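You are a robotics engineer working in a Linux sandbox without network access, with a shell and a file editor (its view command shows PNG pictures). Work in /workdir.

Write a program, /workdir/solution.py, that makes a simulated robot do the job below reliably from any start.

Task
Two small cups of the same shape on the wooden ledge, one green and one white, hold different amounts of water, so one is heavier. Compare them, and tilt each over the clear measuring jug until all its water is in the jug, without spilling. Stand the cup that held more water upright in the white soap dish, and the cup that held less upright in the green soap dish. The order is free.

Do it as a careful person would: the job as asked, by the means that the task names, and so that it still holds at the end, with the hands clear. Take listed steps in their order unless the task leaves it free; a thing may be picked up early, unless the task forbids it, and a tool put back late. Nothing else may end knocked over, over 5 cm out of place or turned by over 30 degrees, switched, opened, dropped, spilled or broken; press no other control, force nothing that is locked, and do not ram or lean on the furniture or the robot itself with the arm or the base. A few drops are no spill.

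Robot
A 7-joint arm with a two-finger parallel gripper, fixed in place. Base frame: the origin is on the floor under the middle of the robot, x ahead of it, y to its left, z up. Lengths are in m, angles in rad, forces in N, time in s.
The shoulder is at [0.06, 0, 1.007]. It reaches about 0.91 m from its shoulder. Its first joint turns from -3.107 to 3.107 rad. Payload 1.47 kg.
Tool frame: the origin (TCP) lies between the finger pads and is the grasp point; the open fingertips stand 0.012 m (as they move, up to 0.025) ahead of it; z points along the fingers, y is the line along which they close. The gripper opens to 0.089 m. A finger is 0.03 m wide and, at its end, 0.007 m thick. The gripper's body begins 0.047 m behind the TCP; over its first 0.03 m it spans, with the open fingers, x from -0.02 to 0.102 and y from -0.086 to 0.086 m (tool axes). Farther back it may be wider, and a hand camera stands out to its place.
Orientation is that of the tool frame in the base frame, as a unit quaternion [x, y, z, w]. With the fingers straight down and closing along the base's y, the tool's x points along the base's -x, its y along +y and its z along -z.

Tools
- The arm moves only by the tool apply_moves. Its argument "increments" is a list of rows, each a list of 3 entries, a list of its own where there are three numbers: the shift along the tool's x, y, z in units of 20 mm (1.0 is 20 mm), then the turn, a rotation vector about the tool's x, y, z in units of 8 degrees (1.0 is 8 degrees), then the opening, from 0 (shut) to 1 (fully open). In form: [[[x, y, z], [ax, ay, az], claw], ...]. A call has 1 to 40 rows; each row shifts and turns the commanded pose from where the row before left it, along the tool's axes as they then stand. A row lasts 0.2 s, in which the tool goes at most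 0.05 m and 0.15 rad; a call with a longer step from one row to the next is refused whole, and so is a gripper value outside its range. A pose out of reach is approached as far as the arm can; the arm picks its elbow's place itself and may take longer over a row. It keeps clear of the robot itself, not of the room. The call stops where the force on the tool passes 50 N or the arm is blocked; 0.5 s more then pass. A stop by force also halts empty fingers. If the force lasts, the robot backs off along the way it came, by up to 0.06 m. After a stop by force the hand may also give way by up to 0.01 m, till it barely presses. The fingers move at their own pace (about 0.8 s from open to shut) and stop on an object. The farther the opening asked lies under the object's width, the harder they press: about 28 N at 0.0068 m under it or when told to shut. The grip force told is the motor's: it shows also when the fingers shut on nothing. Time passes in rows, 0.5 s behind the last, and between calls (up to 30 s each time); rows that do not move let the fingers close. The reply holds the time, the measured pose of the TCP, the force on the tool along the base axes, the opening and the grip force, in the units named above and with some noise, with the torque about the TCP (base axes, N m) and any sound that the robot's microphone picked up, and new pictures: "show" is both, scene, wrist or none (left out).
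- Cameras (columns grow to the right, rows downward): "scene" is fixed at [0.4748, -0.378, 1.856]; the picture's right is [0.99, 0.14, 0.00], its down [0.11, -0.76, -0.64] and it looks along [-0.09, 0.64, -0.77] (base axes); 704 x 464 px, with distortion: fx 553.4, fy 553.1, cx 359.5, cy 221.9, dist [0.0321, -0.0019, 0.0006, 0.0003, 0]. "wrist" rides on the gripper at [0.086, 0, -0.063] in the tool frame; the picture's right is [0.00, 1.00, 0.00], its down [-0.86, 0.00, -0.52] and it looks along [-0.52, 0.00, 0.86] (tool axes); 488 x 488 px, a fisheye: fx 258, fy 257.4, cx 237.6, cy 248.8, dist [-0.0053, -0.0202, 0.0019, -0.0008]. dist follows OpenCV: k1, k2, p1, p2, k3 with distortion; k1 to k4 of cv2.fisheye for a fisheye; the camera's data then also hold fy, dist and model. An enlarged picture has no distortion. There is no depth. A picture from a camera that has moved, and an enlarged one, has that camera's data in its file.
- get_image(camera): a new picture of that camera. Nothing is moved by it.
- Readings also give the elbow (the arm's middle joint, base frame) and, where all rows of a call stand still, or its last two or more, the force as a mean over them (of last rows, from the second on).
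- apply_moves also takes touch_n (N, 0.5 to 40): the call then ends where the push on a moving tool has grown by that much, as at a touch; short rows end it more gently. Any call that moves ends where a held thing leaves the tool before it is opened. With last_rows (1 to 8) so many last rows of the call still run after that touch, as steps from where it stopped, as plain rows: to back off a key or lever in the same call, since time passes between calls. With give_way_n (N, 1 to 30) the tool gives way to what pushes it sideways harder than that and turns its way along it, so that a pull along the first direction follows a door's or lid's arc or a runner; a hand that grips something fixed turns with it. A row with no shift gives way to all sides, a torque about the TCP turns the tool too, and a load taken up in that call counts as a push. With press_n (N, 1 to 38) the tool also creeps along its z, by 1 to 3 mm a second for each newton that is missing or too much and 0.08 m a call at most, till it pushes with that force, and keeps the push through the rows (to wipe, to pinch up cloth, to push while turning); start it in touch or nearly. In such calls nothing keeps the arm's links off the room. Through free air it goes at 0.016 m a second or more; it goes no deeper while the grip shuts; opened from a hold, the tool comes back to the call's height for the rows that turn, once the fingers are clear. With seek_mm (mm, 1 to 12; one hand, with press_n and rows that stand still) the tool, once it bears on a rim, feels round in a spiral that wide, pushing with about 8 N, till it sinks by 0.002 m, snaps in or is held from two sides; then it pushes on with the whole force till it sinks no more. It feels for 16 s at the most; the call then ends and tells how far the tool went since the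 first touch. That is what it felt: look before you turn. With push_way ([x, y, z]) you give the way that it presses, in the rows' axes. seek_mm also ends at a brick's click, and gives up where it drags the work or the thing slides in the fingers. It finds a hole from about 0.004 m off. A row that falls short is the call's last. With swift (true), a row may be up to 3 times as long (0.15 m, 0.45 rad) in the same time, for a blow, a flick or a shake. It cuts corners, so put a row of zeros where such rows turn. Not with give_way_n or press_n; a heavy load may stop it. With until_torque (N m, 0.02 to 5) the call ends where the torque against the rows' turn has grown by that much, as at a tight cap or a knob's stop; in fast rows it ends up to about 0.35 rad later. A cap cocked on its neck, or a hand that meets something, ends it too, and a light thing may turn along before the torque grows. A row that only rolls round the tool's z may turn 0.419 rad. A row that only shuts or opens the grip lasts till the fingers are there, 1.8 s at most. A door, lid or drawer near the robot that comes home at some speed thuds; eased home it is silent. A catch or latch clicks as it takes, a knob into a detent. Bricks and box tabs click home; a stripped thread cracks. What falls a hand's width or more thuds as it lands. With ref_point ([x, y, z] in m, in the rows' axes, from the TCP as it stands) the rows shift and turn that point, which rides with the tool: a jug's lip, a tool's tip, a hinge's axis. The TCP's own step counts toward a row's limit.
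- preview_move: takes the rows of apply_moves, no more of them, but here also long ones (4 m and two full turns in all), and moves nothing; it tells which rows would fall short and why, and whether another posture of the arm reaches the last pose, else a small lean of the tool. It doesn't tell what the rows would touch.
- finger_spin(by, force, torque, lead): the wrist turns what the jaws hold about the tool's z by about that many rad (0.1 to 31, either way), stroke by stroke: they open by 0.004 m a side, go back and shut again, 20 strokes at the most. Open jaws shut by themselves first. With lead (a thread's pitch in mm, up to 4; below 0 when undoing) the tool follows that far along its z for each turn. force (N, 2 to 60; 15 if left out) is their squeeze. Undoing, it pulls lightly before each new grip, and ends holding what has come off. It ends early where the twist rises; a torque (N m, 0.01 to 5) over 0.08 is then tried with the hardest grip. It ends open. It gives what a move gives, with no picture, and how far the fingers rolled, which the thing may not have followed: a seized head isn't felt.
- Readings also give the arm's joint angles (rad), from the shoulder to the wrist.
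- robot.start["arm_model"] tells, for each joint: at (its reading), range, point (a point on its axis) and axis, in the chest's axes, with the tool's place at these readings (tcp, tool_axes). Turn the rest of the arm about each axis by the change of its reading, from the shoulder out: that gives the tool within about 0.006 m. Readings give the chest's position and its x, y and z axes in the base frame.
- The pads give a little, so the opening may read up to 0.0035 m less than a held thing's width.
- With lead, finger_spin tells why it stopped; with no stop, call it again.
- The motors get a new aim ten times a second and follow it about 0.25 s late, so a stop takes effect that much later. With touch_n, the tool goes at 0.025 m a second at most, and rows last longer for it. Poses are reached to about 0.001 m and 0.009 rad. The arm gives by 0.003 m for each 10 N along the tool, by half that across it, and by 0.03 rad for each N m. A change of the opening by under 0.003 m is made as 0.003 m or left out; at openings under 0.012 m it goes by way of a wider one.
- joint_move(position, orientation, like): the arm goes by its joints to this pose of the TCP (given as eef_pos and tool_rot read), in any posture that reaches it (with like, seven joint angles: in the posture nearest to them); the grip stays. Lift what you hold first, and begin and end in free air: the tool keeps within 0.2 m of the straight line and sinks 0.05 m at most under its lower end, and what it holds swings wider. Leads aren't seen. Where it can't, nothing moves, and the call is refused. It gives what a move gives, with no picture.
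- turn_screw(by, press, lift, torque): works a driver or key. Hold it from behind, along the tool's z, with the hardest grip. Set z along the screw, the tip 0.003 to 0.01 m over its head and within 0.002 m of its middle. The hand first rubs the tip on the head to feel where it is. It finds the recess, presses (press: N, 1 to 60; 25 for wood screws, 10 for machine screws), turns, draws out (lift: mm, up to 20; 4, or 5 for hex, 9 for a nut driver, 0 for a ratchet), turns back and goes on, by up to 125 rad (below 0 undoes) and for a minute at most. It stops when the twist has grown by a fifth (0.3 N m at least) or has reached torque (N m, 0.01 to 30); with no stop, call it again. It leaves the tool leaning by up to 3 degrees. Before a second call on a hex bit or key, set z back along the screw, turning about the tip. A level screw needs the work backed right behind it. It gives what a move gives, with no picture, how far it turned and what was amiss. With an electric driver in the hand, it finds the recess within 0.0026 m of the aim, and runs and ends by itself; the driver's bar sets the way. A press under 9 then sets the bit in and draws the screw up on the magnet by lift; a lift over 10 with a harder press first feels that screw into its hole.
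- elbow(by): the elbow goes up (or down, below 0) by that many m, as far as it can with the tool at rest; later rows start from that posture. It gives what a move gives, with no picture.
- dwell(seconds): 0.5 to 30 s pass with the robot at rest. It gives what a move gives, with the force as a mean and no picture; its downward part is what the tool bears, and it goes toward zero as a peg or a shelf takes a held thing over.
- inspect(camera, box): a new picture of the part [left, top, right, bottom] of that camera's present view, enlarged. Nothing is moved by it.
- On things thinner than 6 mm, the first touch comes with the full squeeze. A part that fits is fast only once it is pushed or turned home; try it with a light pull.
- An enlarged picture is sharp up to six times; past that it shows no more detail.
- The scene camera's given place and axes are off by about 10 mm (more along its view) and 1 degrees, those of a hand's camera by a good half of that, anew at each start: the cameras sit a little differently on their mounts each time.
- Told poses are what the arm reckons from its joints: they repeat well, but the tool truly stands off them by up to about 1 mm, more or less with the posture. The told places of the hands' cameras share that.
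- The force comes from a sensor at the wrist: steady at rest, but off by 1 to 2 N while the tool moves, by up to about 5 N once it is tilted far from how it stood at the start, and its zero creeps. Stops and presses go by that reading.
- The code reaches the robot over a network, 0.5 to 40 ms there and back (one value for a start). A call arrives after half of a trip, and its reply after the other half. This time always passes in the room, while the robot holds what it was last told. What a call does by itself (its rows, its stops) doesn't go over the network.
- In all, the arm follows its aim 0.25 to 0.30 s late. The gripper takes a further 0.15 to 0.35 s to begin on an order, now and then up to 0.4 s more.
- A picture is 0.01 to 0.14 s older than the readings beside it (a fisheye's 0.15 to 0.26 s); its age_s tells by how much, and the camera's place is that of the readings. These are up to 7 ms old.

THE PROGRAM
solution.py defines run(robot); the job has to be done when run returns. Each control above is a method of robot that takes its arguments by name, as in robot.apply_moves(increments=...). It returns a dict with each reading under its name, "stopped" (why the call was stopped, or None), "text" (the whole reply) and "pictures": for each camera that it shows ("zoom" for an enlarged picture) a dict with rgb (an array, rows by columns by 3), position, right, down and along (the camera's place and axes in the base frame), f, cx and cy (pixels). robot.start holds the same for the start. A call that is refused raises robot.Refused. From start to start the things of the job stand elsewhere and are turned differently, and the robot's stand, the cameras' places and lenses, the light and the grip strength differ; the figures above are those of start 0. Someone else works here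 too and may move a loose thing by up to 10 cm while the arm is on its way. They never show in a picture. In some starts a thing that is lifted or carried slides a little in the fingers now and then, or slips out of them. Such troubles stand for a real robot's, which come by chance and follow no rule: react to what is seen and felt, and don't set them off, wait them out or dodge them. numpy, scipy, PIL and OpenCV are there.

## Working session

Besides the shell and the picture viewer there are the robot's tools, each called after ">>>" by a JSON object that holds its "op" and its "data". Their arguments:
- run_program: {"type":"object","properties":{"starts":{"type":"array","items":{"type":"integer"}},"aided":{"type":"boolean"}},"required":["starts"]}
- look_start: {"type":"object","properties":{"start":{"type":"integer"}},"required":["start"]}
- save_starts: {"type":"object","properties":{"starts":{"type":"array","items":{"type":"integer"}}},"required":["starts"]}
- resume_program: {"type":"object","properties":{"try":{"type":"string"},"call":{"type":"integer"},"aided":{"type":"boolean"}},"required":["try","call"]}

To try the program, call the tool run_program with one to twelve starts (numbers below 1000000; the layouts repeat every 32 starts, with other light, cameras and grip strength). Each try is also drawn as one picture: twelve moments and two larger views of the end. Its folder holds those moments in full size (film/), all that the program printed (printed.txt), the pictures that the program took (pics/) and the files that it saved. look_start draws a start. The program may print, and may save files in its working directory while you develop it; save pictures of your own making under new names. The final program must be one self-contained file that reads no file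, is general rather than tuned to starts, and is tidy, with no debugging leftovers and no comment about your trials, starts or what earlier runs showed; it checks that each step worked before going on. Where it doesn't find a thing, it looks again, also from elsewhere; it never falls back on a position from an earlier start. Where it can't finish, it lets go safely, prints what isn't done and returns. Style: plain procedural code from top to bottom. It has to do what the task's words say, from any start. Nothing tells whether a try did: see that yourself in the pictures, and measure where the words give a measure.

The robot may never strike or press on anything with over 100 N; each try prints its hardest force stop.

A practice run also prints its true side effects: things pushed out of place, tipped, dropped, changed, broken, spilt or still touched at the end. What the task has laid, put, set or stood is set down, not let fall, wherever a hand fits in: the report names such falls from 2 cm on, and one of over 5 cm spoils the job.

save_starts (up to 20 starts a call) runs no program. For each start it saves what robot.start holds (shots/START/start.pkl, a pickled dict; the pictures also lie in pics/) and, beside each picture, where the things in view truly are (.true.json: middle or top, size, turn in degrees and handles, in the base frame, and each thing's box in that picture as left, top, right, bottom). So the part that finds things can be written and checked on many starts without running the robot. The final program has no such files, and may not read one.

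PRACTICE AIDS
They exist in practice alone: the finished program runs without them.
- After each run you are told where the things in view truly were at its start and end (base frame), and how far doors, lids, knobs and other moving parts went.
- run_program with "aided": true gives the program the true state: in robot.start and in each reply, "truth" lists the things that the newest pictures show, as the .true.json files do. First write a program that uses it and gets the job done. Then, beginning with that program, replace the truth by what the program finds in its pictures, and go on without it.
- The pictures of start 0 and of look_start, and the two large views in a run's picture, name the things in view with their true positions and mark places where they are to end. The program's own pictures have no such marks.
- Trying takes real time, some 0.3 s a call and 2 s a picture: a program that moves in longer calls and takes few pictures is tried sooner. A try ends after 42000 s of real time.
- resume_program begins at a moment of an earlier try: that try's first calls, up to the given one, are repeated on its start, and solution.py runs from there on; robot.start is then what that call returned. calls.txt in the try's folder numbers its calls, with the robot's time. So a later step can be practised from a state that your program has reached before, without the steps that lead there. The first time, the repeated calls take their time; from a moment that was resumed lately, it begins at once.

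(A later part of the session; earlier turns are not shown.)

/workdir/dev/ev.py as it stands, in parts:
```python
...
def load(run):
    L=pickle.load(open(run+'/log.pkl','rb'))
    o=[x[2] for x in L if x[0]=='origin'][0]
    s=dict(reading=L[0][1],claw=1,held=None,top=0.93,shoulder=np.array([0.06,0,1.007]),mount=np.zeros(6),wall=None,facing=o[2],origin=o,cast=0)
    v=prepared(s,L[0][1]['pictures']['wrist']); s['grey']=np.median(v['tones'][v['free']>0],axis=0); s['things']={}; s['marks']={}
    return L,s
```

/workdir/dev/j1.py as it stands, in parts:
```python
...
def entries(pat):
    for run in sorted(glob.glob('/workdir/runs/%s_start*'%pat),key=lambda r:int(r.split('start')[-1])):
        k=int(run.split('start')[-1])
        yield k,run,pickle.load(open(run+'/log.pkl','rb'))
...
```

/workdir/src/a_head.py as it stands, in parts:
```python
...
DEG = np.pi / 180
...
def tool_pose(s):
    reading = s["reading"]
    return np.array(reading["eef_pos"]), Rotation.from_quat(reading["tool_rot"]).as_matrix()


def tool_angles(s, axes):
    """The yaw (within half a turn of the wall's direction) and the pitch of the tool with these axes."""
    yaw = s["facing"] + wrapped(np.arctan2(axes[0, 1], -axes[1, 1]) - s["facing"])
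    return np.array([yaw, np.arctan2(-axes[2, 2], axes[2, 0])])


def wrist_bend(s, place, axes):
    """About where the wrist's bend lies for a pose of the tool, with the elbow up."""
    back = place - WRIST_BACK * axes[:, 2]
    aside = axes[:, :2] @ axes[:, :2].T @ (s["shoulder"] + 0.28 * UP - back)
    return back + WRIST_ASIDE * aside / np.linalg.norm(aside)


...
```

```bash
cd /workdir && cat src/*.py > solution.py; python3 dev/sum.py 023 40 | grep -v "INJECT\|still_there" | cut -c1-230; grep -n -B3 -A22 "> pick_up (white" runs/023_start47/out.txt | head -60 | cut -c1-200
```

```text
023_start47 fits {'cup': 0.66, 'jug': 0.76, 'dish': 0.8} rim 0.2715 room 0.0081 pitch 44 44 47 49 54 64 64 76 46 46 45 45 45 46 47 49 depth 14 14 14 0 None None None None -0 -0 24 24 24 -1 -0 0 touch 10.2 11.4 12.6 unw 1
      SHORT 132.4 [  5.5   5.6 -87.3] stopped in row 10: the held thing left the tool; the commanded pose is now the measured on 0.0441 [-0.1, 0.1, 0.4]
      < pick_up  False
      SHORT 256.7 [ 0.1 -0.4 39.8] stopped in row 1: the force on the tool changed by as much as was asked; the commanded pos 0.0542 [-1.1, -0.2, -0.8]
      < set_down  False
      SHORT 292.1 [ 1.   0.2 28.3] stopped in row 8: the force on the tool changed by as much as was asked; the commanded pos 0.0536 [0.6, -0.2, -0.1]
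      < set_down  False
      < put_in  False
      < stands_in  False
023_start66 fits {'cup': 0.75, 'jug': 0.75, 'dish': 0.79} rim 0.462 room 0.0145 pitch 44 44 45 46 46 46 45 45 45 46 62 45 44 depth 14 14 14 -1 -0 -0 30 30 30 -0 None -0 -0 touch 11.4 18.8 11. unw 16
      SHORT 327.0 [ 0.2  0.1 55.6]  0.056 [0.4, 0.0, 0.0] [2.037, 2.053, -2.674, 2.529, 1.915, 2.258, -0.801]
      SHORT 352.2 [-0.7 -1.6 71.2]  0.0547 [0.3, -0.1, -0.2] [2.035, 2.046, -2.662, 2.306, 2.011, 2.133, -0.524]
      SHORT 374.9 [-0.5 -0.7 69.8]  0.0547 [0.6, 0.0, -0.4] [2.032, 2.053, -2.662, 2.309, 2.021, 2.135, -0.522]
      < put_in  False
      SHORT 397.6 [ 0.6 -0.2 82.9]  0.0547 [0.4, -0.1, -0.3] [2.037, 2.04, -2.676, 2.379, 1.464, 1.948, -0.323]
      SHORT 406.5 [ 0.5  0.1 76.7]  0.0547 [0.3, -0.1, -0.4] [2.021, 2.054, -2.707, 2.464, 1.613, 2.051, -0.527]
      SHORT 416.3 [ 0.2 -1.  41.8]  0.0547 [0.5, 0.0, -0.6] [2.091, 2.049, -2.484, 2.164, 1.141, 1.871, 0.321]
      SHORT 428.8 [ 0.9  0.2 72.2]  0.0547 [0.5, 0.1, -0.1] [2.018, 2.059, -2.716, 2.499, 1.702, 2.124, -0.63]
      UNWIND [1.957, 1.491, -2.445, 1.756, 0.895, 1.995, 0.503] -> [1.492, 0.37, -2.244, 0.456, 1.456, 2.054, -0.251] None
      SHORT 471.0 [ 34.9  35.6 117.5] stopped in row 13: the arm was blocked; the commanded pose is now the measured one 0.0716 [0.5, 0.1, 0.0]
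      < stands_in  False
      UNWIND [0.538, 0.29, -2.114, -0.08, 2.354, 2.389, -0.007] -> [1.105, 0.353, -2.384, 0.264, 2.011, 2.143, -0.145] None
      SHORT 492.4 [-0.5 -0.3 52.3]  0.0763 [0.4, 0.2, -0.1] [2.138, 2.054, -2.328, 2.114, 1.044, 1.854, 0.6]
      < pick_up  False
      UNWIND [2.046, 1.693, -2.452, 1.843, 0.826, 1.836, 0.546] -> [1.288, 0.367, -2.297, 0.358, 1.723, 2.114, -0.202] None
      < stands_in  False
      UNWIND [1.7, 1.166, -2.862, 1.642, 1.281, 2.496, -1.026] -> [1.351, 0.391, -2.375, 0.41, 1.723, 2.122, -0.229] None
      SHORT 523.9 [ 0.1 -0.3 52. ]  0.0763 [0.2, 0.0, 0.1] [2.133, 2.053, -2.328, 2.108, 1.045, 1.857, 0.592]
      < pick_up  False
      UNWIND [2.047, 1.688, -2.449, 1.841, 0.82, 1.836, 0.539] -> [1.885, 0.243, -1.92, 0.545, 0.78, 1.873, -0.206] None
      < stands_in  False
      UNWIND [2.92, 0.766, -2.74, 1.763, 0.546, 1.7, -0.48] -> [1.665, 0.026, -0.939, 0.569, 0.063, 1.775, -0.017] None
023_start69 fits {'cup': 0.67, 'jug': 0.78, 'dish': 0.81} rim 0.4663 room 0.0088 pitch 44 44 53 56 62 67 45 45 47 47 47 52 depth 13 12 14 None None None 26 26 26 -1 -0 None touch 13.2 10.2 unw 1
023_start108 fits {'cup': 0.73, 'jug': 0.66, 'dish': 0.83} rim 0.4859 room 0.0153 pitch 44 44 47 48 48 52 45 44 45 45 45 45 depth 14 12 14 -0 -2 None 29 29 28 -1 -0 -0 touch 8.7 11.1 unw 5
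      UNWIND [0.78, -0.604, -1.991, 1.223, -0.021, 1.23, -0.969] -> [-0.363, 0.054, -0.513, 0.506, 0.094, 1.801, -0.028] None
023_start110 fits {'cup': 0.77, 'jug': 0.85, 'dish': 0.78} rim 0.5621 room 0.0127 pitch 44 44 44 45 45 45 45 45 45 45 45 45 depth 12 12 12 -0 -0 -0 30 30 30 0 0 -0 touch 11.3 11.3 unw 2
023_start112 fits {'cup': 0.79, 'jug': 0.82, 'dish': 0.84} rim 0.465 room 0.0151 pitch 45 45 45 46 46 46 45 46 45 50 54 55 depth 16 16 16 -0 0 -2 24 24 23 -0 None None touch 11.9 11.1 unw 2
36-   < water_depth ({},[0.466 0.495 0.983],) 0.0165 
37- < hover_over  True mount [  4.5  -2.8  17.6   0.9 -10.1   0.6] top 0.9286 wall 0.710 facing 45.1
38- > serve (white cup,white dish) t 121.7
39:   > pick_up (white cup) t 121.7
40-     < still_there ({},white cup) True ([0.464 0.496 0.   ],0.7353,0.9029948)
41-     < set_claw (0.5) None [0.0588, 28.3, [-0.3, 0.1, 0.7]]
42-     SHORT 132.4 [  5.5   5.6 -87.3] stopped in row 10: the held thing left the tool; the commanded pose is now the measured on 0.0441 [-0.1, 0.1, 0.4] 
43-   < pick_up  False 
44-   < find (white cup) True (white cup)[0.433 0.479 0.   ]
45:   > pick_up (white cup) t 139.8
46-     > hover_over (white cup) t 139.8
47-       < freest_yaw ([0.433 0.479 0.929],0.7854,0.86,white cup) (0.3507,0.0301) yaw -25 room 0.0301
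48-       < freest_yaw ([0.433 0.479 0.929],0.7854,0.86,white cup) (0.3507,0.0301) yaw -25 room 0.0301
49-       < jug_gone ({}) False 
50-       < jug_gone ({}) False 
51-       < still_there ({},white cup) True ([0.434 0.478 0.   ],0.7271,1.0)
52-       < fit_cup ({},[0.433 0.479 0.982]) ([0.433 0.479 0.981],,0.629) 
53-       < water_depth ({},[0.433 0.479 0.981],) 0.0135 
54-     < hover_over  True mount [  4.6  -2.9  17.5   0.8 -10.3   0.4] top 0.9284 wall 0.710 facing 45.1
55-     < still_there ({},white cup) True ([0.434 0.479 0.   ],0.8177,0.8958333)
56-     < set_claw (0.5) None [0.0592, 27.9, [-0.4, -0.1, 1.3]]
57-       < fit_cup ({},[0.433 0.479 1.161],0.4189,0.0135) ([0.434 0.479 1.159],,0.6457) 
58-       < water_depth ({},[0.434 0.479 1.159],) 0.014 
59-     < check_grip (white cup) ({},0.014) held [ 4.  -3.2] 44.4
60-   < pick_up  True 
61-   INJECT clear jug [-0.025 -0.012  0.   ]
62-   > pour (white cup) t 162.8
63-     < freest_pour (white cup) ([-0.784  0.     0.   ],0.02116) way -90 room 0.0212
64-       < fit_cup ({},[0.468 0.335 1.145],0.4189,0.0135) ([0.467 0.335 1.145],,0.6051) 
65-       < water_depth ({},[0.467 0.335 1.145],) 0.014 
66-     < check_grip (white cup) ({},0.014) held [ 4.  -3.2] 44.3
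67-     < still_there ({},clear jug) False ([0.48  0.325 0.761],0.153,0.40603772)
--
115-   > stands_in (white cup,white dish) t 340.3
116-     < still_there ({},white dish) True ([0.746 0.17  1.25 ],0.8163,1.0)
117-   < stands_in  False 
118:   > pick_up (white cup) t 341.1
119-     > hover_over (white cup) t 341.1
120-       < freest_yaw ([0.41  0.427 0.928],0.7854,0.86,white cup) (-0.2602,0.03391) yaw -60 room 0.0339
121-       < freest_yaw ([0.41  0.427 0.928],0.7854,0.86,white cup) (-0.2602,0.03391) yaw -60 room 0.0339
122-       < jug_gone ({}) False 
123-       < jug_gone ({}) False 
124-       < still_there ({},white cup) True ([0.411 0.427 0.   ],0.7546,1.0)
125-       < fit_cup ({},[0.41  0.427 0.981]) ([0.41  0.427 0.981],,0.558) 
126-       < water_depth ({},[0.41  0.427 0.981],) -0.001 
127-     < hover_over  True mount [  4.6  -2.9  17.5   0.8 -10.3   0.4] top 0.9284 wall 0.710 facing 45.1
128-     < still_there ({},white cup) True ([0.411 0.427 0.   ],0.7474,0.89485675)
129-     < set_claw (0.5) None [0.0592, 28.1, [0.1, -0.2, 1.0]]
130-       < fit_cup ({},[0.409 0.428 1.16 ],0.4189,-0.001) ([0.408 0.428 1.159],,0.6177) 
131-       < water_depth ({},[0.408 0.428 1.159],) -0.0005 
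132-     < check_grip (white cup) ({},-0.0005) held [ 3.4 -5. ] 46.3
133-   < pick_up  True 
134-   > put_in (white cup,white dish) t 365.7
135-     < freest_yaw ([0.745 0.171 0.932],0.8076,0.8,white cup) (0.787,0.03832) yaw 0 room 0.0383
136-       < fit_cup ({},[0.746 0.171 1.036],0.4189,-0.001) ([0.745 0.17  1.036],,0.6205) 
137-       < water_depth ({},[0.745 0.17  1.036],) -0.0005 
138-     < check_grip (white cup) ({},-0.0005) held [ 2.6 -5.8] 46.9
139-     < still_there ({},white dish) True ([0.746 0.17  1.25 ],0.8533,0.3221978)
140-     > set_down (white cup,[0.745 0.171 0.932]) t 378.6
```

View /workdir/runs/023_start47/film.png

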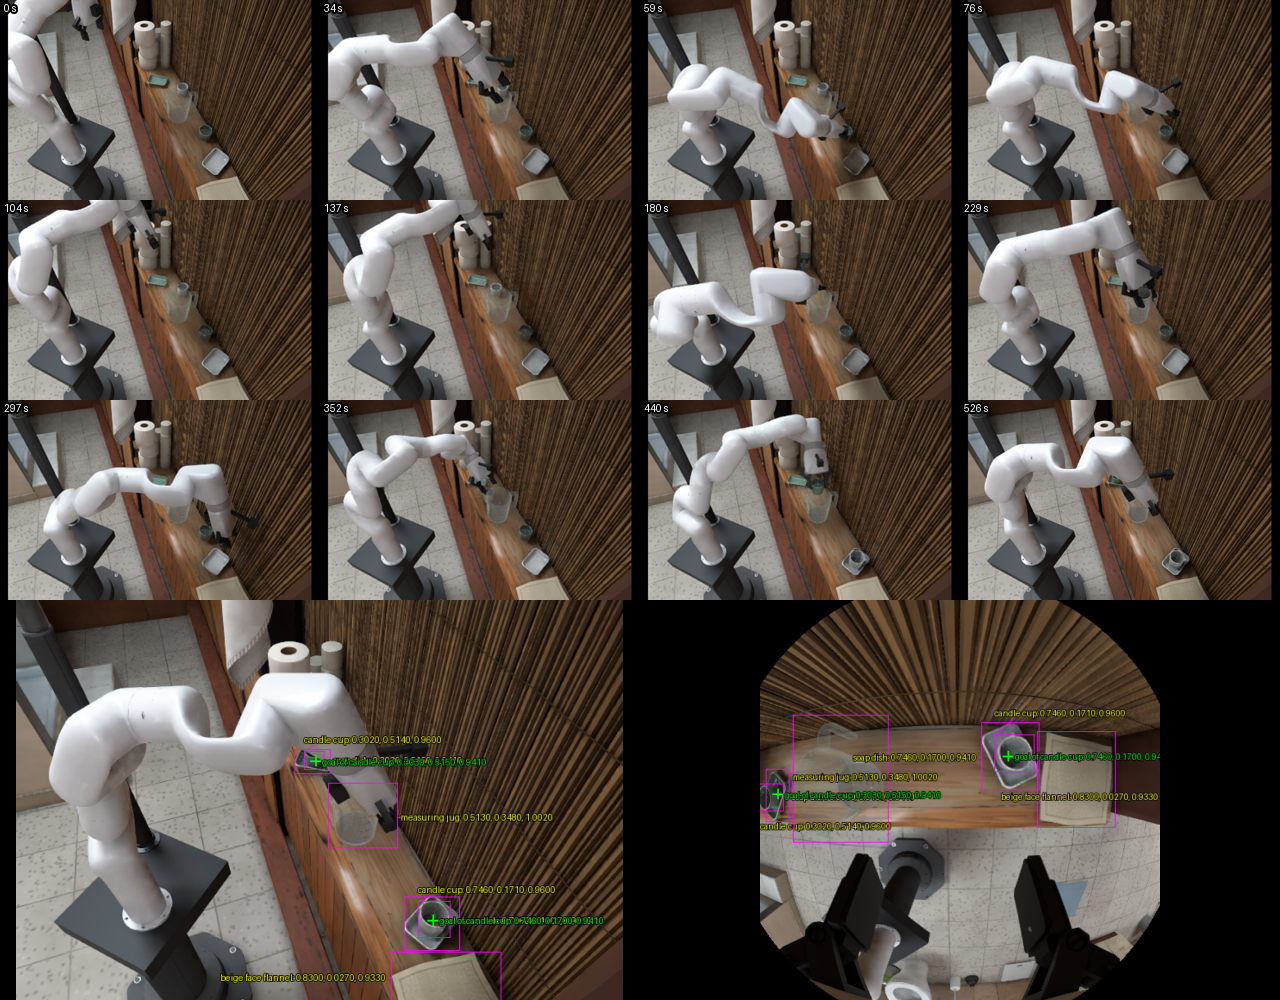

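```bash
cd /workdir && cat > dev/k7.py <<'E'
import sys,re; sys.path.insert(0,'/workdir/dev')
from j1 import *
for k,run,L in entries(sys.argv[1]):
    H=[re.search(r'\((\w)\w+ cup\).*held \[(.*)\] ([\d.]+)',l) for l in open(run+'/out.txt') if '< check_grip' in l]
    E=[s for st,s,p in L if st[-2:]==['check_grip','look']]
    out=[]; last=None
    for m,s in zip(H,E):
        if not m: continue
        if m[1]!=last: out.append('\n    '+m[1]+' F%.0f'%s['reading']['grip_force']); last=m[1]; t0=s['reading']['time']
        x,z=map(float,m[2].split())
        out.append('%3.0fs %.1f(%.0f,%.0f)%.0f'%(s['reading']['time']-t0,s['reading']['opening']*1000,x,z,float(m[3])))
    print(run[14:],*out,sep=' | ')
E
python3 dev/k7.py '02[13]'; python3 dev/k7.py 022
```

```text
021_start34 | 
    w F28 |   0s 58.0(7,-6)44 |   5s 58.0(7,-6)44 |  19s 58.0(6,-6)45 |  33s 58.0(6,-6)45 |  49s 58.0(6,-6)45 |  82s 58.0(6,-5)45 | 
    g F28 |   0s 57.1(6,-7)45 |   6s 57.1(6,-7)46 |  30s 57.1(6,-7)46 |  43s 57.7(6,-7)44 |  57s 57.7(6,-7)45 |  92s 57.1(6,-7)45
021_start37 | 
    w F25 |   0s 56.4(3,-4)44 |   7s 56.4(3,-4)44 |  29s 55.9(3,-4)44 |  43s 55.9(3,-4)46 |  60s 55.9(3,-5)45 |  94s 55.9(3,-4)45 | 
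    g F25 |   0s 59.3(4,-3)46 |   6s 59.3(4,-3)46 |  20s 59.3(4,-3)45 |  34s 59.3(4,-3)45 |  48s 59.3(4,-3)45 |  77s 59.3(4,-3)46
021_start44 | 
    w F28 |   0s 59.2(5,-4)45 |   7s 59.2(5,-5)45 |  22s 59.2(5,-4)45 |  36s 59.2(4,-4)45 |  49s 59.2(4,-4)45 |  83s 59.2(5,-4)45 | 
    g F28 |   0s 58.4(4,-4)47 |   6s 58.4(4,-5)46 |  21s 58.4(4,-5)46 |  35s 58.4(4,-4)46 |  50s 58.4(4,-4)46 |  76s 58.4(4,-4)46
021_start46 | 
    w F27 |   0s 58.4(4,-4)44 |   5s 58.4(4,-4)45 |  29s 58.0(4,-5)44 |  43s 58.0(4,-5)46 |  58s 58.0(4,-4)46 |  90s 58.0(4,-4)45 | 
    g F25 |   0s 55.2(4,-4)45 |   7s 55.2(4,-4)45 |  22s 55.2(4,-4)46 |  35s 55.2(4,-4)45 |  48s 55.2(4,-4)46 |  73s 55.2(5,-4)46
023_start47 | 
    w F28 |   0s 59.2(4,-3)44 |   6s 59.2(4,-3)44 |  31s 58.4(1,-5)48 |  45s 56.7(1,-5)50 |  58s 54.9(-6,-9)54 |  90s 54.2(-13,-14)64 | 125s 53.6(-13,-14)64 | 160s 53.6(-18,-28)76 | 203s 59.2(3,-5)46 | 216s 58.8(3,-6)47 | 
    g F28 |   0s 59.2(4,-4)45 |   8s 59.2(4,-4)46 |  23s 59.2(4,-4)46 |  37s 59.2(3,-4)46 |  55s 58.4(2,-6)48 |  82s 54.9(1,-7)49
021_start47
023_start66 | 
    w F28 |   0s 58.3(4,-4)44 |   5s 58.3(4,-4)44 |  24s 57.2(4,-5)45 |  38s 57.2(3,-4)46 |  53s 57.2(3,-4)46 |  83s 56.0(2,-5)47 | 
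    g F28 |   0s 58.3(4,-4)45 |   7s 58.0(3,-3)46 |  30s 57.2(3,-4)46 |  44s 57.2(3,-4)46 | 174s 54.7(-0,-18)62 | 308s 55.3(4,-4)45 | 321s 55.3(4,-3)45
023_start69 | 
    w F28 |   0s 56.4(4,-5)44 |   7s 56.4(4,-5)44 |  29s 54.9(-6,-9)54 |  43s 54.9(-6,-9)57 |  59s 54.9(-5,-11)62 |  85s 54.2(-8,-15)68 | 
    g F28 |   0s 59.2(5,-4)46 |   8s 59.2(5,-4)46 |  28s 58.0(4,-6)48 |  42s 58.0(4,-6)47 |  55s 58.0(4,-5)47 |  89s 54.9(-1,-6)53
023_start108 | 
    w F28 |   0s 59.2(6,-3)45 |   8s 59.2(6,-4)45 |  24s 57.6(3,-5)47 |  38s 57.6(3,-5)48 |  51s 56.0(2,-6)49 |  78s 54.8(-7,-8)52 | 
    g F28 |   0s 59.2(4,-4)45 |   7s 59.2(4,-4)45 |  20s 59.2(4,-4)46 |  33s 59.2(4,-4)45 |  47s 59.2(4,-4)45 |  85s 59.2(4,-4)45
023_start110 | 
    w F28 |   0s 58.0(5,-4)45 |   5s 58.0(5,-4)44 |  29s 58.0(5,-4)45 |  44s 58.0(5,-4)45 |  57s 58.0(5,-4)45 |  83s 58.0(5,-4)45 | 
    g F26 |   0s 55.3(4,-5)46 |   8s 55.3(4,-5)45 |  23s 55.3(4,-5)46 |  38s 55.3(4,-5)45 |  56s 55.3(4,-5)45 |  88s 55.3(4,-5)45
023_start112 | 
    w F28 |   0s 57.3(4,-5)45 |   5s 57.3(4,-4)45 |  20s 57.3(4,-5)45 |  34s 56.3(4,-4)46 |  47s 56.3(3,-5)46 |  77s 55.2(3,-5)47 | 
    g F28 |   0s 56.0(4,-4)46 |   7s 55.2(4,-4)46 |  28s 55.2(4,-4)46 |  42s 54.7(3,-5)50 |  58s 54.7(3,-9)54 |  85s 54.7(-0,-12)56
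022_start64 | 
    w F24 |   0s 59.2(5,-4)44 |   6s 59.2(5,-5)44 |  20s 59.2(6,-5)45 |  36s 58.8(6,-4)45 | 
    g F24 |   0s 57.5(5,-4)44 |   7s 57.5(5,-4)45 |  21s 57.5(5,-4)45 |  34s 57.5(5,-4)45
022_start65 | 
    w F26 |   0s 54.8(5,-4)44 |   5s 54.8(5,-4)44 |  19s 54.8(5,-4)45 |  34s 54.8(5,-4)45 | 
    g F28 |   0s 59.1(5,-5)45 |   7s 59.1(4,-5)45 |  21s 59.1(4,-5)45 |  33s 59.1(5,-5)45
022_start67 | 
    w F27 |   0s 59.2(5,-4)44 |   5s 59.2(4,-4)44 |  19s 59.2(4,-4)45 |  35s 59.2(4,-4)45 | 
    g F28 |   0s 56.4(5,-4)45 |   9s 56.0(5,-4)45 |  23s 56.0(5,-4)45 |  36s 56.0(5,-4)45
022_start70 | 
    w F27 |   0s 59.1(4,-5)44 |   5s 59.1(4,-4)44 |  19s 59.1(4,-5)45 |  34s 59.1(4,-5)45 | 
    g F27 |   0s 57.9(5,-4)45 |   7s 57.9(5,-4)43 |  21s 57.9(4,-4)45 |  33s 57.9(4,-4)45
022_start72 | 
    w F28 |   0s 58.4(4,-4)45 |   7s 58.4(4,-4)45 |  22s 58.4(4,-4)45 |  34s 58.4(4,-4)46 | 
    g F28 |   0s 58.1(5,-6)45 |   5s 58.1(5,-6)45 |  19s 58.1(6,-5)45 |  35s 58.1(5,-5)46
022_start74 | 
    w F28 |   0s 58.4(6,-4)45 |   5s 58.4(6,-4)45 |  19s 58.4(6,-4)46 |  34s 58.4(5,-4)45 | 
    g F28 |   0s 59.1(5,-3)45 |   7s 59.1(5,-3)45 |  21s 59.1(5,-3)45 |  37s 59.1(5,-3)45
022_start75 | 
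    w F28 |   0s 58.5(4,-4)46 |   6s 58.5(4,-4)45 |  20s 58.5(4,-4)46 |  36s 58.5(4,-4)46 | 
    g F28 |   0s 58.8(3,-5)47 |   6s 58.8(4,-5)46 |  20s 58.8(3,-5)46 |  35s 58.8(3,-5)46
022_start76 | 
    w F28 |   0s 59.3(4,-2)44 |   7s 59.3(4,-2)45 |  21s 59.3(4,-3)45 |  34s 59.3(4,-2)45 | 
    g F28 |   0s 58.3(4,-4)45 |   6s 58.3(4,-4)46 |  20s 58.3(3,-4)45 |  35s 58.3(4,-4)45
022_start77 | 
    w F28 |   0s 59.2(6,-4)44 |   5s 59.2(6,-4)45 |  18s 59.2(6,-4)46 |  33s 59.2(6,-4)45 | 
    g F28 |   0s 59.2(5,-4)45 |  10s 59.2(5,-4)45 |  24s 59.2(4,-4)45 |  38s 59.2(4,-4)45
022_start78 | 
    w F28 |   0s 58.1(-0,2)44 |   5s 58.1(-0,2)44 |  19s 58.1(-1,2)45 |  34s 58.1(-1,2)45 | 
    g F26 |   0s 54.8(4,-5)45 |   7s 54.8(4,-5)45 |  21s 54.8(4,-5)45 |  34s 54.8(6,-8)48
022_start79 | 
    w F27 |   0s 59.2(5,-4)45 |   8s 59.2(4,-4)45 |  22s 59.2(5,-4)45 |  38s 59.2(4,-4)45 | 
    g F28 |   0s 59.2(4,-4)44 |   8s 59.2(4,-5)45 |  22s 59.2(4,-4)45 |  37s 59.2(3,-5)45
022_start83 | 
    w F21 |   0s 59.2(5,-3)44 |   5s 59.2(5,-4)44 |  19s 59.2(5,-3)45 |  34s 59.2(4,-3)45 | 
    g F21 |   0s 59.2(6,-4)45 |   8s 59.2(5,-5)45 |  22s 59.2(5,-4)46 |  36s 59.2(5,-4)46
```

```bash
cd /workdir && cat > dev/k8.py <<'E'
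import sys,re,glob,numpy as np
for run in sorted(glob.glob('/workdir/runs/0*_start*')):
    try: H=[re.search(r'\((\w)\w+ cup\).*held \[(.*?)\] ([\d.]+)',l) for l in open(run+'/out.txt') if '< check_grip' in l]
    except Exception: continue
    H=[(m[1],*map(float,m[2].split()),float(m[3])) for m in H if m]
    if not H: continue
    odd=any(abs(h[3]-45)>2.5 or abs(h[1]-4.7)>3 or abs(h[2]+4.3)>3 for h in H)
    print(run[14:].replace('_start',':'),*(['%s(%.0f,%.0f)%.0f'%h for h in H] if odd else []),end='\n' if odd else ' . ')
E
python3 dev/k8.py; cat runs/023_start69/calls.txt | sed -n 50,100p | tr '\n' ';'; sed -n 36,75p runs/023_start69/out.txt | cut -c1-170
```

```text
012:8 . 013:0 . 013:12 . 013:15 . 013:2 . 013:3 w(4,-4)46 w(4,-4)46 w(4,-4)46 w(2,-5)48 g(4,-4)46 g(4,-6)47 g(3,-7)55 g(3,-6)55
013:5 . 013:6 w(5,-4)44 w(4,-5)45 w(4,-5)46 w(3,-6)48 g(-3,1)46 g(-3,1)47 g(-7,2)48 g(-6,0)49
013:7 w(4,-4)44 w(4,-4)44 w(3,-5)46 w(4,-5)46 g(4,-6)48 g(4,-6)48 g(4,-6)49 g(4,-6)48
014:1 . 014:10 . 014:11 w(4,-4)44 w(3,-4)47 w(2,-4)52 w(-0,-6)53 g(3,-5)46 g(3,-5)46 g(3,-5)46 g(3,-5)46
014:13 . 014:14 . 014:16 . 014:17 w(4,-4)44 w(4,-4)45 w(4,-4)45 w(4,-4)45 g(-9,11)43 g(-11,11)44 g(-12,11)46 g(-12,11)46
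014:18 . 014:19 w(4,-4)43 w(4,-5)44 w(4,-5)45 w(4,-5)45 g(3,-4)46 g(3,-5)45 g(3,-5)46 g(2,-6)48
014:4 w(-10,10)47 w(-12,14)44 w(-12,14)45 w(-15,13)46 g(4,-4)45 g(4,-3)45 g(4,-3)46 g(3,-4)47
014:9 w(-9,11)43 w(-11,11)44 w(-11,11)45 w(-13,10)46 g(-3,-1)45 g(-3,-1)45 g(-3,-1)45 g(-2,-3)47
015:32 . 015:37 g(4,-4)45 g(4,-4)46 g(4,-4)45 g(4,-4)46 g(4,-5)49 g(4,-4)45
015:41 . 015:44 . 015:47 w(4,-4)45 w(4,-4)46 w(4,-4)45 w(4,-4)46 w(4,-4)46 w(4,-4)46 g(3,-4)46 g(2,-4)46 g(1,-5)48 g(2,-5)47 g(2,-5)48 g(1,-5)48
016:37 . 016:39 . 017:39 . 018:37 . 019:32 . 019:34 . 019:40 w(4,-3)45 w(4,-3)45 w(4,-3)45 w(4,-3)45 w(5,-3)45 w(3,-4)47 g(4,-6)46 g(2,-8)54 g(0,-8)53 g(-2,-7)54 g(-2,-7)51 g(-0,-9)52
019:41 . 019:44 w(5,-5)45 w(5,-5)45 w(5,-5)45 w(4,-5)45 w(4,-5)46 w(5,-5)46 w(5,-5)45 w(5,-6)45 w(5,-6)45 w(5,-5)45 w(5,-5)45 w(5,-5)45 w(6,-5)46 w(6,-5)46 w(6,-6)46 g(5,-5)46 g(4,-5)46 g(4,-5)46 g(5,-4)47 g(4,-5)46 g(4,-5)47 g(4,-5)47 g(4,-5)46 g(4,-5)46 g(5,-5)46 g(5,-5)47 g(4,-4)47 g(5,-4)46 g(5,-4)46 g(8,-19)59 g(5,-19)66 w(6,-6)45 w(6,-5)46 w(6,-6)45 w(6,-5)45 w(5,-5)46 w(5,-5)45 w(4,-4)46 w(4,-4)46 w(4,-3)46 w(5,-5)46 w(5,-5)46 w(4,-5)45
019:49 . 021:34 . 021:37 . 021:44 . 021:46 . 022:64 . 022:65 . 022:67 . 022:70 . 022:72 . 022:74 . 022:75 . 022:76 . 022:77 . 022:78 w(-0,2)44 w(-0,2)44 w(-1,2)45 w(-1,2)45 g(4,-5)45 g(4,-5)45 g(4,-5)45 g(6,-8)48
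022:79 . 022:83 . 023:108 w(6,-3)45 w(6,-4)45 w(3,-5)47 w(3,-5)48 w(2,-6)49 w(-7,-8)52 g(4,-4)45 g(4,-4)45 g(4,-4)46 g(4,-4)45 g(4,-4)45 g(4,-4)45
023:110 . 023:112 w(4,-5)45 w(4,-4)45 w(4,-5)45 w(4,-4)46 w(3,-5)46 w(3,-5)47 g(4,-4)46 g(4,-4)46 g(4,-4)46 g(3,-5)50 g(3,-9)54 g(-0,-12)56
023:47 w(4,-3)44 w(4,-3)44 w(1,-5)48 w(1,-5)50 w(-6,-9)54 w(-13,-14)64 w(-13,-14)64 w(-18,-28)76 w(3,-5)46 w(3,-6)47 g(4,-4)45 g(4,-4)46 g(4,-4)46 g(3,-4)46 g(2,-6)48 g(1,-7)49
023:66 w(4,-4)44 w(4,-4)44 w(4,-5)45 w(3,-4)46 w(3,-4)46 w(2,-5)47 g(4,-4)45 g(3,-3)46 g(3,-4)46 g(3,-4)46 g(-0,-18)62 g(4,-4)45 g(4,-3)45
023:69 w(4,-5)44 w(4,-5)44 w(-6,-9)54 w(-6,-9)57 w(-5,-11)62 w(-8,-15)68 g(5,-4)46 g(5,-4)46 g(4,-6)48 g(4,-6)47 g(4,-5)47 g(-1,-6)53
50 132.1 s apply_moves;51 133.9 s apply_moves;52 138.2 s apply_moves;53 139.0 s apply_moves;54 139.0 s inspect;55 145.2 s apply_moves;56 146.0 s apply_moves;57 146.0 s inspect;58 148.1 s apply_moves;59 156.3 s apply_moves;60 158.1 s elbow;61 158.9 s apply_moves;62 161.7 s apply_moves;63 162.4 s apply_moves;64 166.9 s apply_moves;65 167.7 s apply_moves;66 167.8 s inspect;67 170.3 s apply_moves;68 177.1 s apply_moves;69 181.4 s apply_moves;70 182.2 s apply_moves;71 182.2 s inspect;72 184.3 s apply_moves;73 191.4 s apply_moves;74 197.2 s apply_moves;75 197.9 s apply_moves;76 198.0 s inspect;77 202.3 s apply_moves;78 205.4 s apply_moves;79 206.2 s apply_moves;80 207.6 s apply_moves;81 208.3 s apply_moves;82 211.5 s apply_moves;83 212.3 s apply_moves;84 217.6 s apply_moves;85 223.6 s apply_moves;86 224.4 s apply_moves;87 224.4 s inspect;88 227.3 s apply_moves;89 230.4 s apply_moves;90 231.7 s apply_moves;91 233.7 s apply_moves;92 237.1 s apply_moves;93 240.4 s apply_moves;94 241.2 s apply_moves;95 242.0 s apply_moves;96 244.9 s apply_moves;97 245.6 s apply_moves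;98 251.6 s apply_moves;99 252.4 s apply_moves;100 252.5 s inspect;   < water_depth ({},[ 0.654 -0.168  0.981],) 0.013 
 < hover_over  True mount [-1.   1.7 11.4 -9.9 -8.1 -7.5] top 0.9275 wall 0.611 facing -44.9
 > serve (white cup,white dish) t 125.2
   > pick_up (white cup) t 125.2
     < still_there ({},white cup) True ([ 0.655 -0.166  0.   ],0.7238,0.8932292)
     < set_claw (0.5) None [0.0564, 28.4, [-0.4, -0.5, 0.5]]
       < fit_cup ({},[ 0.633 -0.146  1.16 ],0.4189,0.013) ([ 0.634 -0.145  1.159],,0.6446) 
       < water_depth ({},[ 0.634 -0.145  1.159],) 0.013 
     < check_grip (white cup) ({},0.013) held [ 4.5 -5. ] 44.3
   < pick_up  True 
   INJECT clear jug [-0.003  0.095  0.   ]
   > pour (white cup) t 139.0
     < freest_pour (white cup) ([-2.18  0.    0.  ],0.01959) way -80 room 0.0196
       < fit_cup ({},[ 0.505 -0.152  1.145],0.4189,0.013) ([ 0.506 -0.154  1.144],,0.5577) 
       < water_depth ({},[ 0.506 -0.154  1.144],) 0.0125 
     < check_grip (white cup) ({},0.0125) held [ 4.5 -4.7] 44.3
     < still_there ({},clear jug) False ([ 0.493 -0.164  2.611],0.171,0.4347826)
       RAISE_ELBOW [0.358, -0.876, -0.688, 1.869, -0.059, 1.328, -0.663] -> [-0.817, -0.482, -0.178, 1.819, 0.688, 1.569, -1.248] None laden
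     < find (clear jug) True (clear jug)[ 0.498 -0.257  2.653]
     < freest_pour (white cup) ([ 0.787 -0.14   0.014],0.0156) way 90 room 0.0156
       < fit_cup ({},[ 0.478 -0.258  1.145],0.4189,0.013) ([ 0.469 -0.262  1.14 ],,0.5195) 
       < water_depth ({},[ 0.469 -0.262  1.14 ],) 0.014 
     < check_grip (white cup) ({},0.014) held [-6.1 -8.6] 53.8
     < still_there ({},clear jug) True ([ 0.498 -0.257  2.67 ],0.7821,0.35869566)
       < fit_cup ({},[ 0.479 -0.258  1.145],0.4189,0) ([ 0.477 -0.256  1.145],,0.5068) 
       < water_depth ({},[ 0.477 -0.256  1.145],) None 
     < check_grip (white cup) ({},None) held [-6.5 -8.9] 56.8
   < pour  True 
   INJECT white dish [ 0.024 -0.025  0.   ]
   > put_in (white cup,white dish) t 182.2
     < freest_yaw ([ 0.315 -0.464  0.931],0.9911,0.8,white cup) (-1.482,0.01877) yaw -40 room 0.0188
       < fit_cup ({},[ 0.315 -0.464  1.034],0.4189,0) ([ 0.318 -0.464  1.036],,0.5218) 
       < water_depth ({},[ 0.318 -0.464  1.036],) None 
     < check_grip (white cup) ({},None) held [ -5.2 -10.9] 62.0
     < still_there ({},white dish) False ([ 0.316 -0.463  1.976],0.1229,0.4027778)
     < find (white dish) True (white dish)[ 0.291 -0.438  1.833]
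     < find (clear jug) True (clear jug)[ 0.501 -0.259  2.681]
     < freest_yaw ([ 0.291 -0.438  0.931],1.082,0.8,white cup) (-1.657,0.03888) yaw -50 room 0.0389
       < fit_cup ({},[ 0.291 -0.438  1.035],0.4189,0) ([ 0.295 -0.434  1.037],,0.4822) 
       < water_depth ({},[ 0.295 -0.434  1.037],) None 
```

```bash
cd /workdir && grep -n "RAISE\|UNWIND\|^ *> \|freest_pour\|SHORT\|< find" runs/023_start66/out.txt | sed -n 22,62p | cut -c1-190; cat > dev/k9.py <<'E'
import sys,re; sys.path.insert(0,'/workdir/dev')
from j1 import *
L=pickle.load(open(sys.argv[1]+'/log.pkl','rb'))
for st,s,p in L:
    r=s['reading']
    if st[-1]=='look' and float(sys.argv[2])<r['time']<float(sys.argv[3]):
        pl,ax=tool_pose(s); w=wrist_bend(s,pl,ax)-s['shoulder']
        print(r['time'],st[-3:-1],np.round(r['joint angles'],2),np.round(r['elbow'],2),pl.round(2),((tool_angles(s,ax)-[s['facing'],0])/DEG).round(),w.round(2),np.linalg.norm(w).round(2))
E
python3 dev/k9.py runs/023_start66 215 440; cat dev/u1.py; python3 -c "
import pickle;print(pickle.load(open('shots/0/start.pkl','rb'))['arm_model'])"
```

```text
76:     RAISE_ELBOW [1.187, -0.585, -0.93, 2.126, -0.742, 0.672, 0.401] -> [0.759, -0.389, -0.625, 2.161, -0.307, 0.539, 0.108] None 
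81:     > set_down (white cup,[0.594 0.04  0.933]) t 227.5
82:       SHORT 233.1 [ 0.6  0.1 11.4] stopped in row 13: the force on the tool changed by as much as was asked; the commanded po 0.056 [0.8, -0.8, 0.9] 
86:   < find (white cup) True (white cup)[0.598 0.041 0.   ]
87:   > stands_in (white cup,white dish) t 243.3
91: > serve (green cup,green dish) t 244.1
92:   > pick_up (green cup) t 244.1
93:     > hover_over (green cup) t 244.1
96:       RAISE_ELBOW [1.143, -0.717, -0.939, 2.105, 0.068, 0.993, -0.974] -> [0.569, -0.408, -0.586, 2.077, 0.548, 1.117, -1.332] None 
110:   > pour (green cup) t 268.4
111:     < freest_pour (green cup) ([2.36  0.    0.014],0.0207) way 90 room 0.0207
116:     < find (clear jug) True (clear jug)[0.408 0.187 0.531]
117:     < freest_pour (green cup) ([-0.781  0.     0.   ],0.02082) way -90 room 0.0208
118:     RAISE_ELBOW [1.854, 1.766, -2.468, 2.0, 0.911, 1.772, 0.379] -> [2.056, 1.585, -2.314, 2.028, 0.737, 1.583, 0.52] None laden
128:   > put_in (green cup,green dish) t 312.3
130:     RAISE_ELBOW [2.049, 1.801, -2.726, 2.337, 1.761, 2.217, -0.857] -> [2.049, 1.801, -2.726, 2.337, 1.761, 2.217, -0.857] None 
131:     SHORT 327.0 [ 0.2  0.1 55.6]  0.056 [0.4, 0.0, 0.0] [2.037, 2.053, -2.674, 2.529, 1.915, 2.258, -0.801]
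132:     < find (green dish) True (green dish)[0.251 0.459 1.868]
133:     < find (clear jug) True (clear jug)[0.409 0.187 0.531]
135:     SHORT 352.2 [-0.7 -1.6 71.2]  0.0547 [0.3, -0.1, -0.2] [2.035, 2.046, -2.662, 2.306, 2.011, 2.133, -0.524]
136:     < find (green dish) True (green dish)[0.251 0.459 1.868]
137:     < find (clear jug) True (clear jug)[0.409 0.187 0.531]
139:     SHORT 374.9 [-0.5 -0.7 69.8]  0.0547 [0.6, 0.0, -0.4] [2.032, 2.053, -2.662, 2.309, 2.021, 2.135, -0.522]
140:     < find (green dish) True (green dish)[0.251 0.459 1.874]
141:     < find (clear jug) True (clear jug)[0.409 0.187 0.531]
144:   RAISE_ELBOW [2.059, 1.871, -2.686, 2.262, 1.375, 1.895, -0.344] -> [2.059, 1.869, -2.686, 2.26, 1.375, 1.895, -0.342] None 
145:   SHORT 397.6 [ 0.6 -0.2 82.9]  0.0547 [0.4, -0.1, -0.3] [2.037, 2.04, -2.676, 2.379, 1.464, 1.948, -0.323]
147:   RAISE_ELBOW [2.063, 1.843, -2.714, 2.318, 1.494, 1.984, -0.559] -> [2.063, 1.843, -2.714, 2.318, 1.494, 1.984, -0.559] None 
148:   SHORT 406.5 [ 0.5  0.1 76.7]  0.0547 [0.3, -0.1, -0.4] [2.021, 2.054, -2.707, 2.464, 1.613, 2.051, -0.527]
150:   SHORT 416.3 [ 0.2 -1.  41.8]  0.0547 [0.5, 0.0, -0.6] [2.091, 2.049, -2.484, 2.164, 1.141, 1.871, 0.321]
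152:   RAISE_ELBOW [2.047, 1.845, -2.74, 2.346, 1.583, 2.066, -0.672] -> [2.047, 1.845, -2.74, 2.346, 1.581, 2.066, -0.672] None 
153:   SHORT 428.8 [ 0.9  0.2 72.2]  0.0547 [0.5, 0.1, -0.1] [2.018, 2.059, -2.716, 2.499, 1.702, 2.124, -0.63]
158:   > set_down (green cup,[0.345 0.279 0.929]) t 442.3
159:     SHORT 447.9 [-0.   0.  18.8] stopped in row 10: the force on the tool changed by as much as was asked; the commanded po 0.0547 [0.5, -0.3, 0.3] 
162:     RAISE_ELBOW [1.407, 0.391, -2.346, 0.438, 1.639, 2.1, -0.244] -> [1.492, 0.37, -2.244, 0.456, 1.456, 2.054, -0.251] None 
163:     UNWIND [1.957, 1.491, -2.445, 1.756, 0.895, 1.995, 0.503] -> [1.492, 0.37, -2.244, 0.456, 1.456, 2.054, -0.251] None 
164:     SHORT 471.0 [ 34.9  35.6 117.5] stopped in row 13: the arm was blocked; the commanded pose is now the measured one 0.0716 [0.5, 0.1, 0.0] 
165:   < find (green cup) True (green cup)[0.344 0.285 0.   ]
166:   > stands_in (green cup,green dish) t 471.7
169:   > pick_up (green cup) t 472.5
170:     > hover_over (green cup) t 472.5
227.5 ['put_in', 'check_grip'] [ 0.76 -0.26 -0.72  2.42 -0.28  0.16  0.08] [ 0.06 -0.05  1.3 ] [0.59 0.04 1.03] [-35.  46.] [0.31 0.02 0.15] 0.35
243.3 ['serve', 'find'] [ 1.08 -0.27 -0.94  1.37  0.05  1.59 -0.66] [ 0.07 -0.06  1.3 ] [0.51 0.02 1.29] [-0. 65.] [ 0.31 -0.05  0.48] 0.58
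244.1 ['serve', 'stands_in'] [ 1.08 -0.27 -0.94  1.37  0.05  1.59 -0.66] [ 0.07 -0.06  1.3 ] [0.51 0.02 1.29] [-0. 65.] [ 0.31 -0.05  0.48] 0.58
248.8 ['hover_over', 'hover_over'] [ 0.57 -0.41 -0.59  2.08  0.55  1.12 -1.33] [ 0.01 -0.07  1.29] [0.51 0.08 1.15] [20. 45.] [ 0.3  -0.06  0.31] 0.44
255.3 ['hover_over', 'hover_over'] [ 0.6  -0.35 -0.66  2.35  0.69  0.88 -1.6 ] [ 0.03 -0.06  1.3 ] [0.51 0.08 1.03] [20. 45.] [ 0.31 -0.05  0.2 ] 0.37
260.5 ['serve', 'pick_up'] [ 0.65 -0.27 -0.71  2.42  0.82  0.8  -1.76] [ 0.05 -0.05  1.3 ] [0.51 0.08 0.98] [20. 45.] [ 0.31 -0.04  0.15] 0.34
268.4 ['pick_up', 'check_grip'] [ 0.55 -0.4  -0.57  2.08  0.56  1.12 -1.34] [ 0.01 -0.06  1.29] [0.51 0.08 1.15] [20. 45.] [ 0.3  -0.06  0.31] 0.44
275.0 ['pour', 'check_grip'] [ 0.68  0.25 -0.68  1.41  0.76  2.06 -2.2 ] [0.17 0.04 1.28] [0.45 0.2  1.14] [90. 45.] [0.45 0.05 0.33] 0.56
287.5 ['pour', 'find'] [ 1.91  1.46 -2.74  1.64  0.95  1.94  0.12] [-0.02  0.28  1.09] [0.32 0.27 1.29] [-65.  45.] [0.06 0.27 0.44] 0.52
290.4 ['pour', 'find'] [ 1.92  1.52 -2.87  1.74  0.9   2.01  0.  ] [-0.03  0.28  1.07] [0.28 0.23 1.29] [-65.  45.] [0.01 0.23 0.44] 0.5
298.4 ['pour', 'check_grip'] [ 2.06  1.58 -2.31  2.03  0.74  1.58  0.52] [-0.04  0.28  1.04] [0.4  0.2  1.14] [-90.  46.] [0.17 0.26 0.31] 0.44
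312.3 ['pour', 'check_grip'] [ 2.05  1.59 -2.32  2.03  0.75  1.59  0.51] [-0.04  0.28  1.04] [0.4  0.2  1.14] [-90.  46.] [0.17 0.26 0.31] 0.44
333.3 ['put_in', 'find'] [ 1.58  0.76 -2.46  1.58  1.4   2.69 -1.97] [0.09 0.17 1.25] [0.32 0.2  1.29] [65. 46.] [0.26 0.   0.45] 0.52
336.0 ['put_in', 'find'] [ 1.71  0.84 -2.44  1.6   1.58  2.59 -1.74] [0.07 0.19 1.23] [0.32 0.28 1.29] [65. 46.] [0.26 0.08 0.44] 0.52
344.3 ['put_in', 'find'] [ 1.92  1.51 -2.87  1.73  0.9   2.03  0.  ] [-0.02  0.28  1.08] [0.28 0.24 1.29] [-65.  46.] [0.02 0.23 0.44] 0.5
358.5 ['put_in', 'find'] [ 1.58  0.93 -2.48  1.6   1.72  2.72 -1.72] [0.09 0.21 1.22] [0.32 0.28 1.29] [65. 46.] [0.25 0.08 0.44] 0.51
366.8 ['put_in', 'find'] [ 1.91  1.51 -2.87  1.73  0.9   2.03  0.  ] [-0.02  0.28  1.07] [0.28 0.24 1.29] [-65.  46.] [0.02 0.23 0.44] 0.5
381.1 ['put_in', 'find'] [ 1.57  0.93 -2.48  1.61  1.73  2.72 -1.72] [0.09 0.21 1.22] [0.32 0.28 1.29] [65. 46.] [0.26 0.08 0.44] 0.51
389.4 ['put_in', 'find'] [ 1.91  1.51 -2.88  1.73  0.91  2.03 -0.  ] [-0.02  0.28  1.07] [0.28 0.23 1.29] [-65.  46.] [0.02 0.23 0.44] 0.5
import pickle,glob,re,numpy as np
from scipy.spatial.transform import Rotation as R
np.set_printoptions(precision=3,suppress=True,linewidth=200)
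M=pickle.load(open('/workdir/shots/0/start.pkl','rb'))['arm_model']
def fk(q):
    p,A=np.array(M['tcp']),np.array(M['tool_axes']).T
    for i in range(6,-1,-1):
        r=R.from_rotvec(np.array(M['axis'][i])*(q[i]-M['at'][i])).as_matrix(); p=r@(p-M['point'][i])+M['point'][i]; A=r@A
    return p,A
if __name__=='__main__':
    print({k:np.array(v).round(3).tolist() for k,v in M.items() if k in('range','at')})
    rows=[]
    for f in sorted(glob.glob('/workdir/runs/01[3469]_start*/out.txt')):
        for l in open(f):
            if 'UNWIND' in l:
                a,b=[np.array(eval(x)) for x in re.findall(r'\[[^\]]*\]',l)[:2]]
                rows.append((max(np.linalg.norm(fk(a+k*(b-a))[0]-fk(a)[0]) for k in np.linspace(0,1,11)),f.split('/')[-2],a,b))
    d=np.array([r[0] for r in rows]); print(len(d),np.percentile(d,[25,50,75,90,100]))
    for r in sorted(rows,key=lambda r:-r[0])[:14]: print('%.3f'%r[0],*r[1:])
{'at': [0.94754, -0.25028, -0.01536, 1.17251, -0.00628, 2.21919, -2.21238], 'range': [[-3.05433, 3.05433], [-2.02458, 2.05949], [-3.05433, 3.05433], [-0.05236, 3.15905], [-3.05433, 3.05433], [-1.65806, 3.10669], [-3.05433, 3.05433]], 'point': [[0.06, 0.0, 0.0], [0.06, 0.0, 0.0], [0.0176, -0.0589, 0.2839], [0.048, -0.0181, 0.2969], [0.1835, 0.1629, 0.5655], [0.1835, 0.1629, 0.5655], [0.2291, 0.2237, 0.4685]], 'axis': [[0.0, 0.0, 1.0], [-0.812, 0.5837, 0.0], [-0.1446, -0.2011, 0.9688], [-0.8032, 0.5958, 0.0038], [0.4766, 0.6387, 0.6041], [-0.8009, 0.5988, -0.0012], [0.0011, -0.0006, -1.0]], 'slides': [False, False, False, False, False, False, False], 'tcp': [0.2293, 0.2236, 0.3188], 'tool_axes': [[-1.0, 0.0004, -0.0011], [0.0004, 1.0, -0.0006], [0.0011, -0.0006, -1.0]]}
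```

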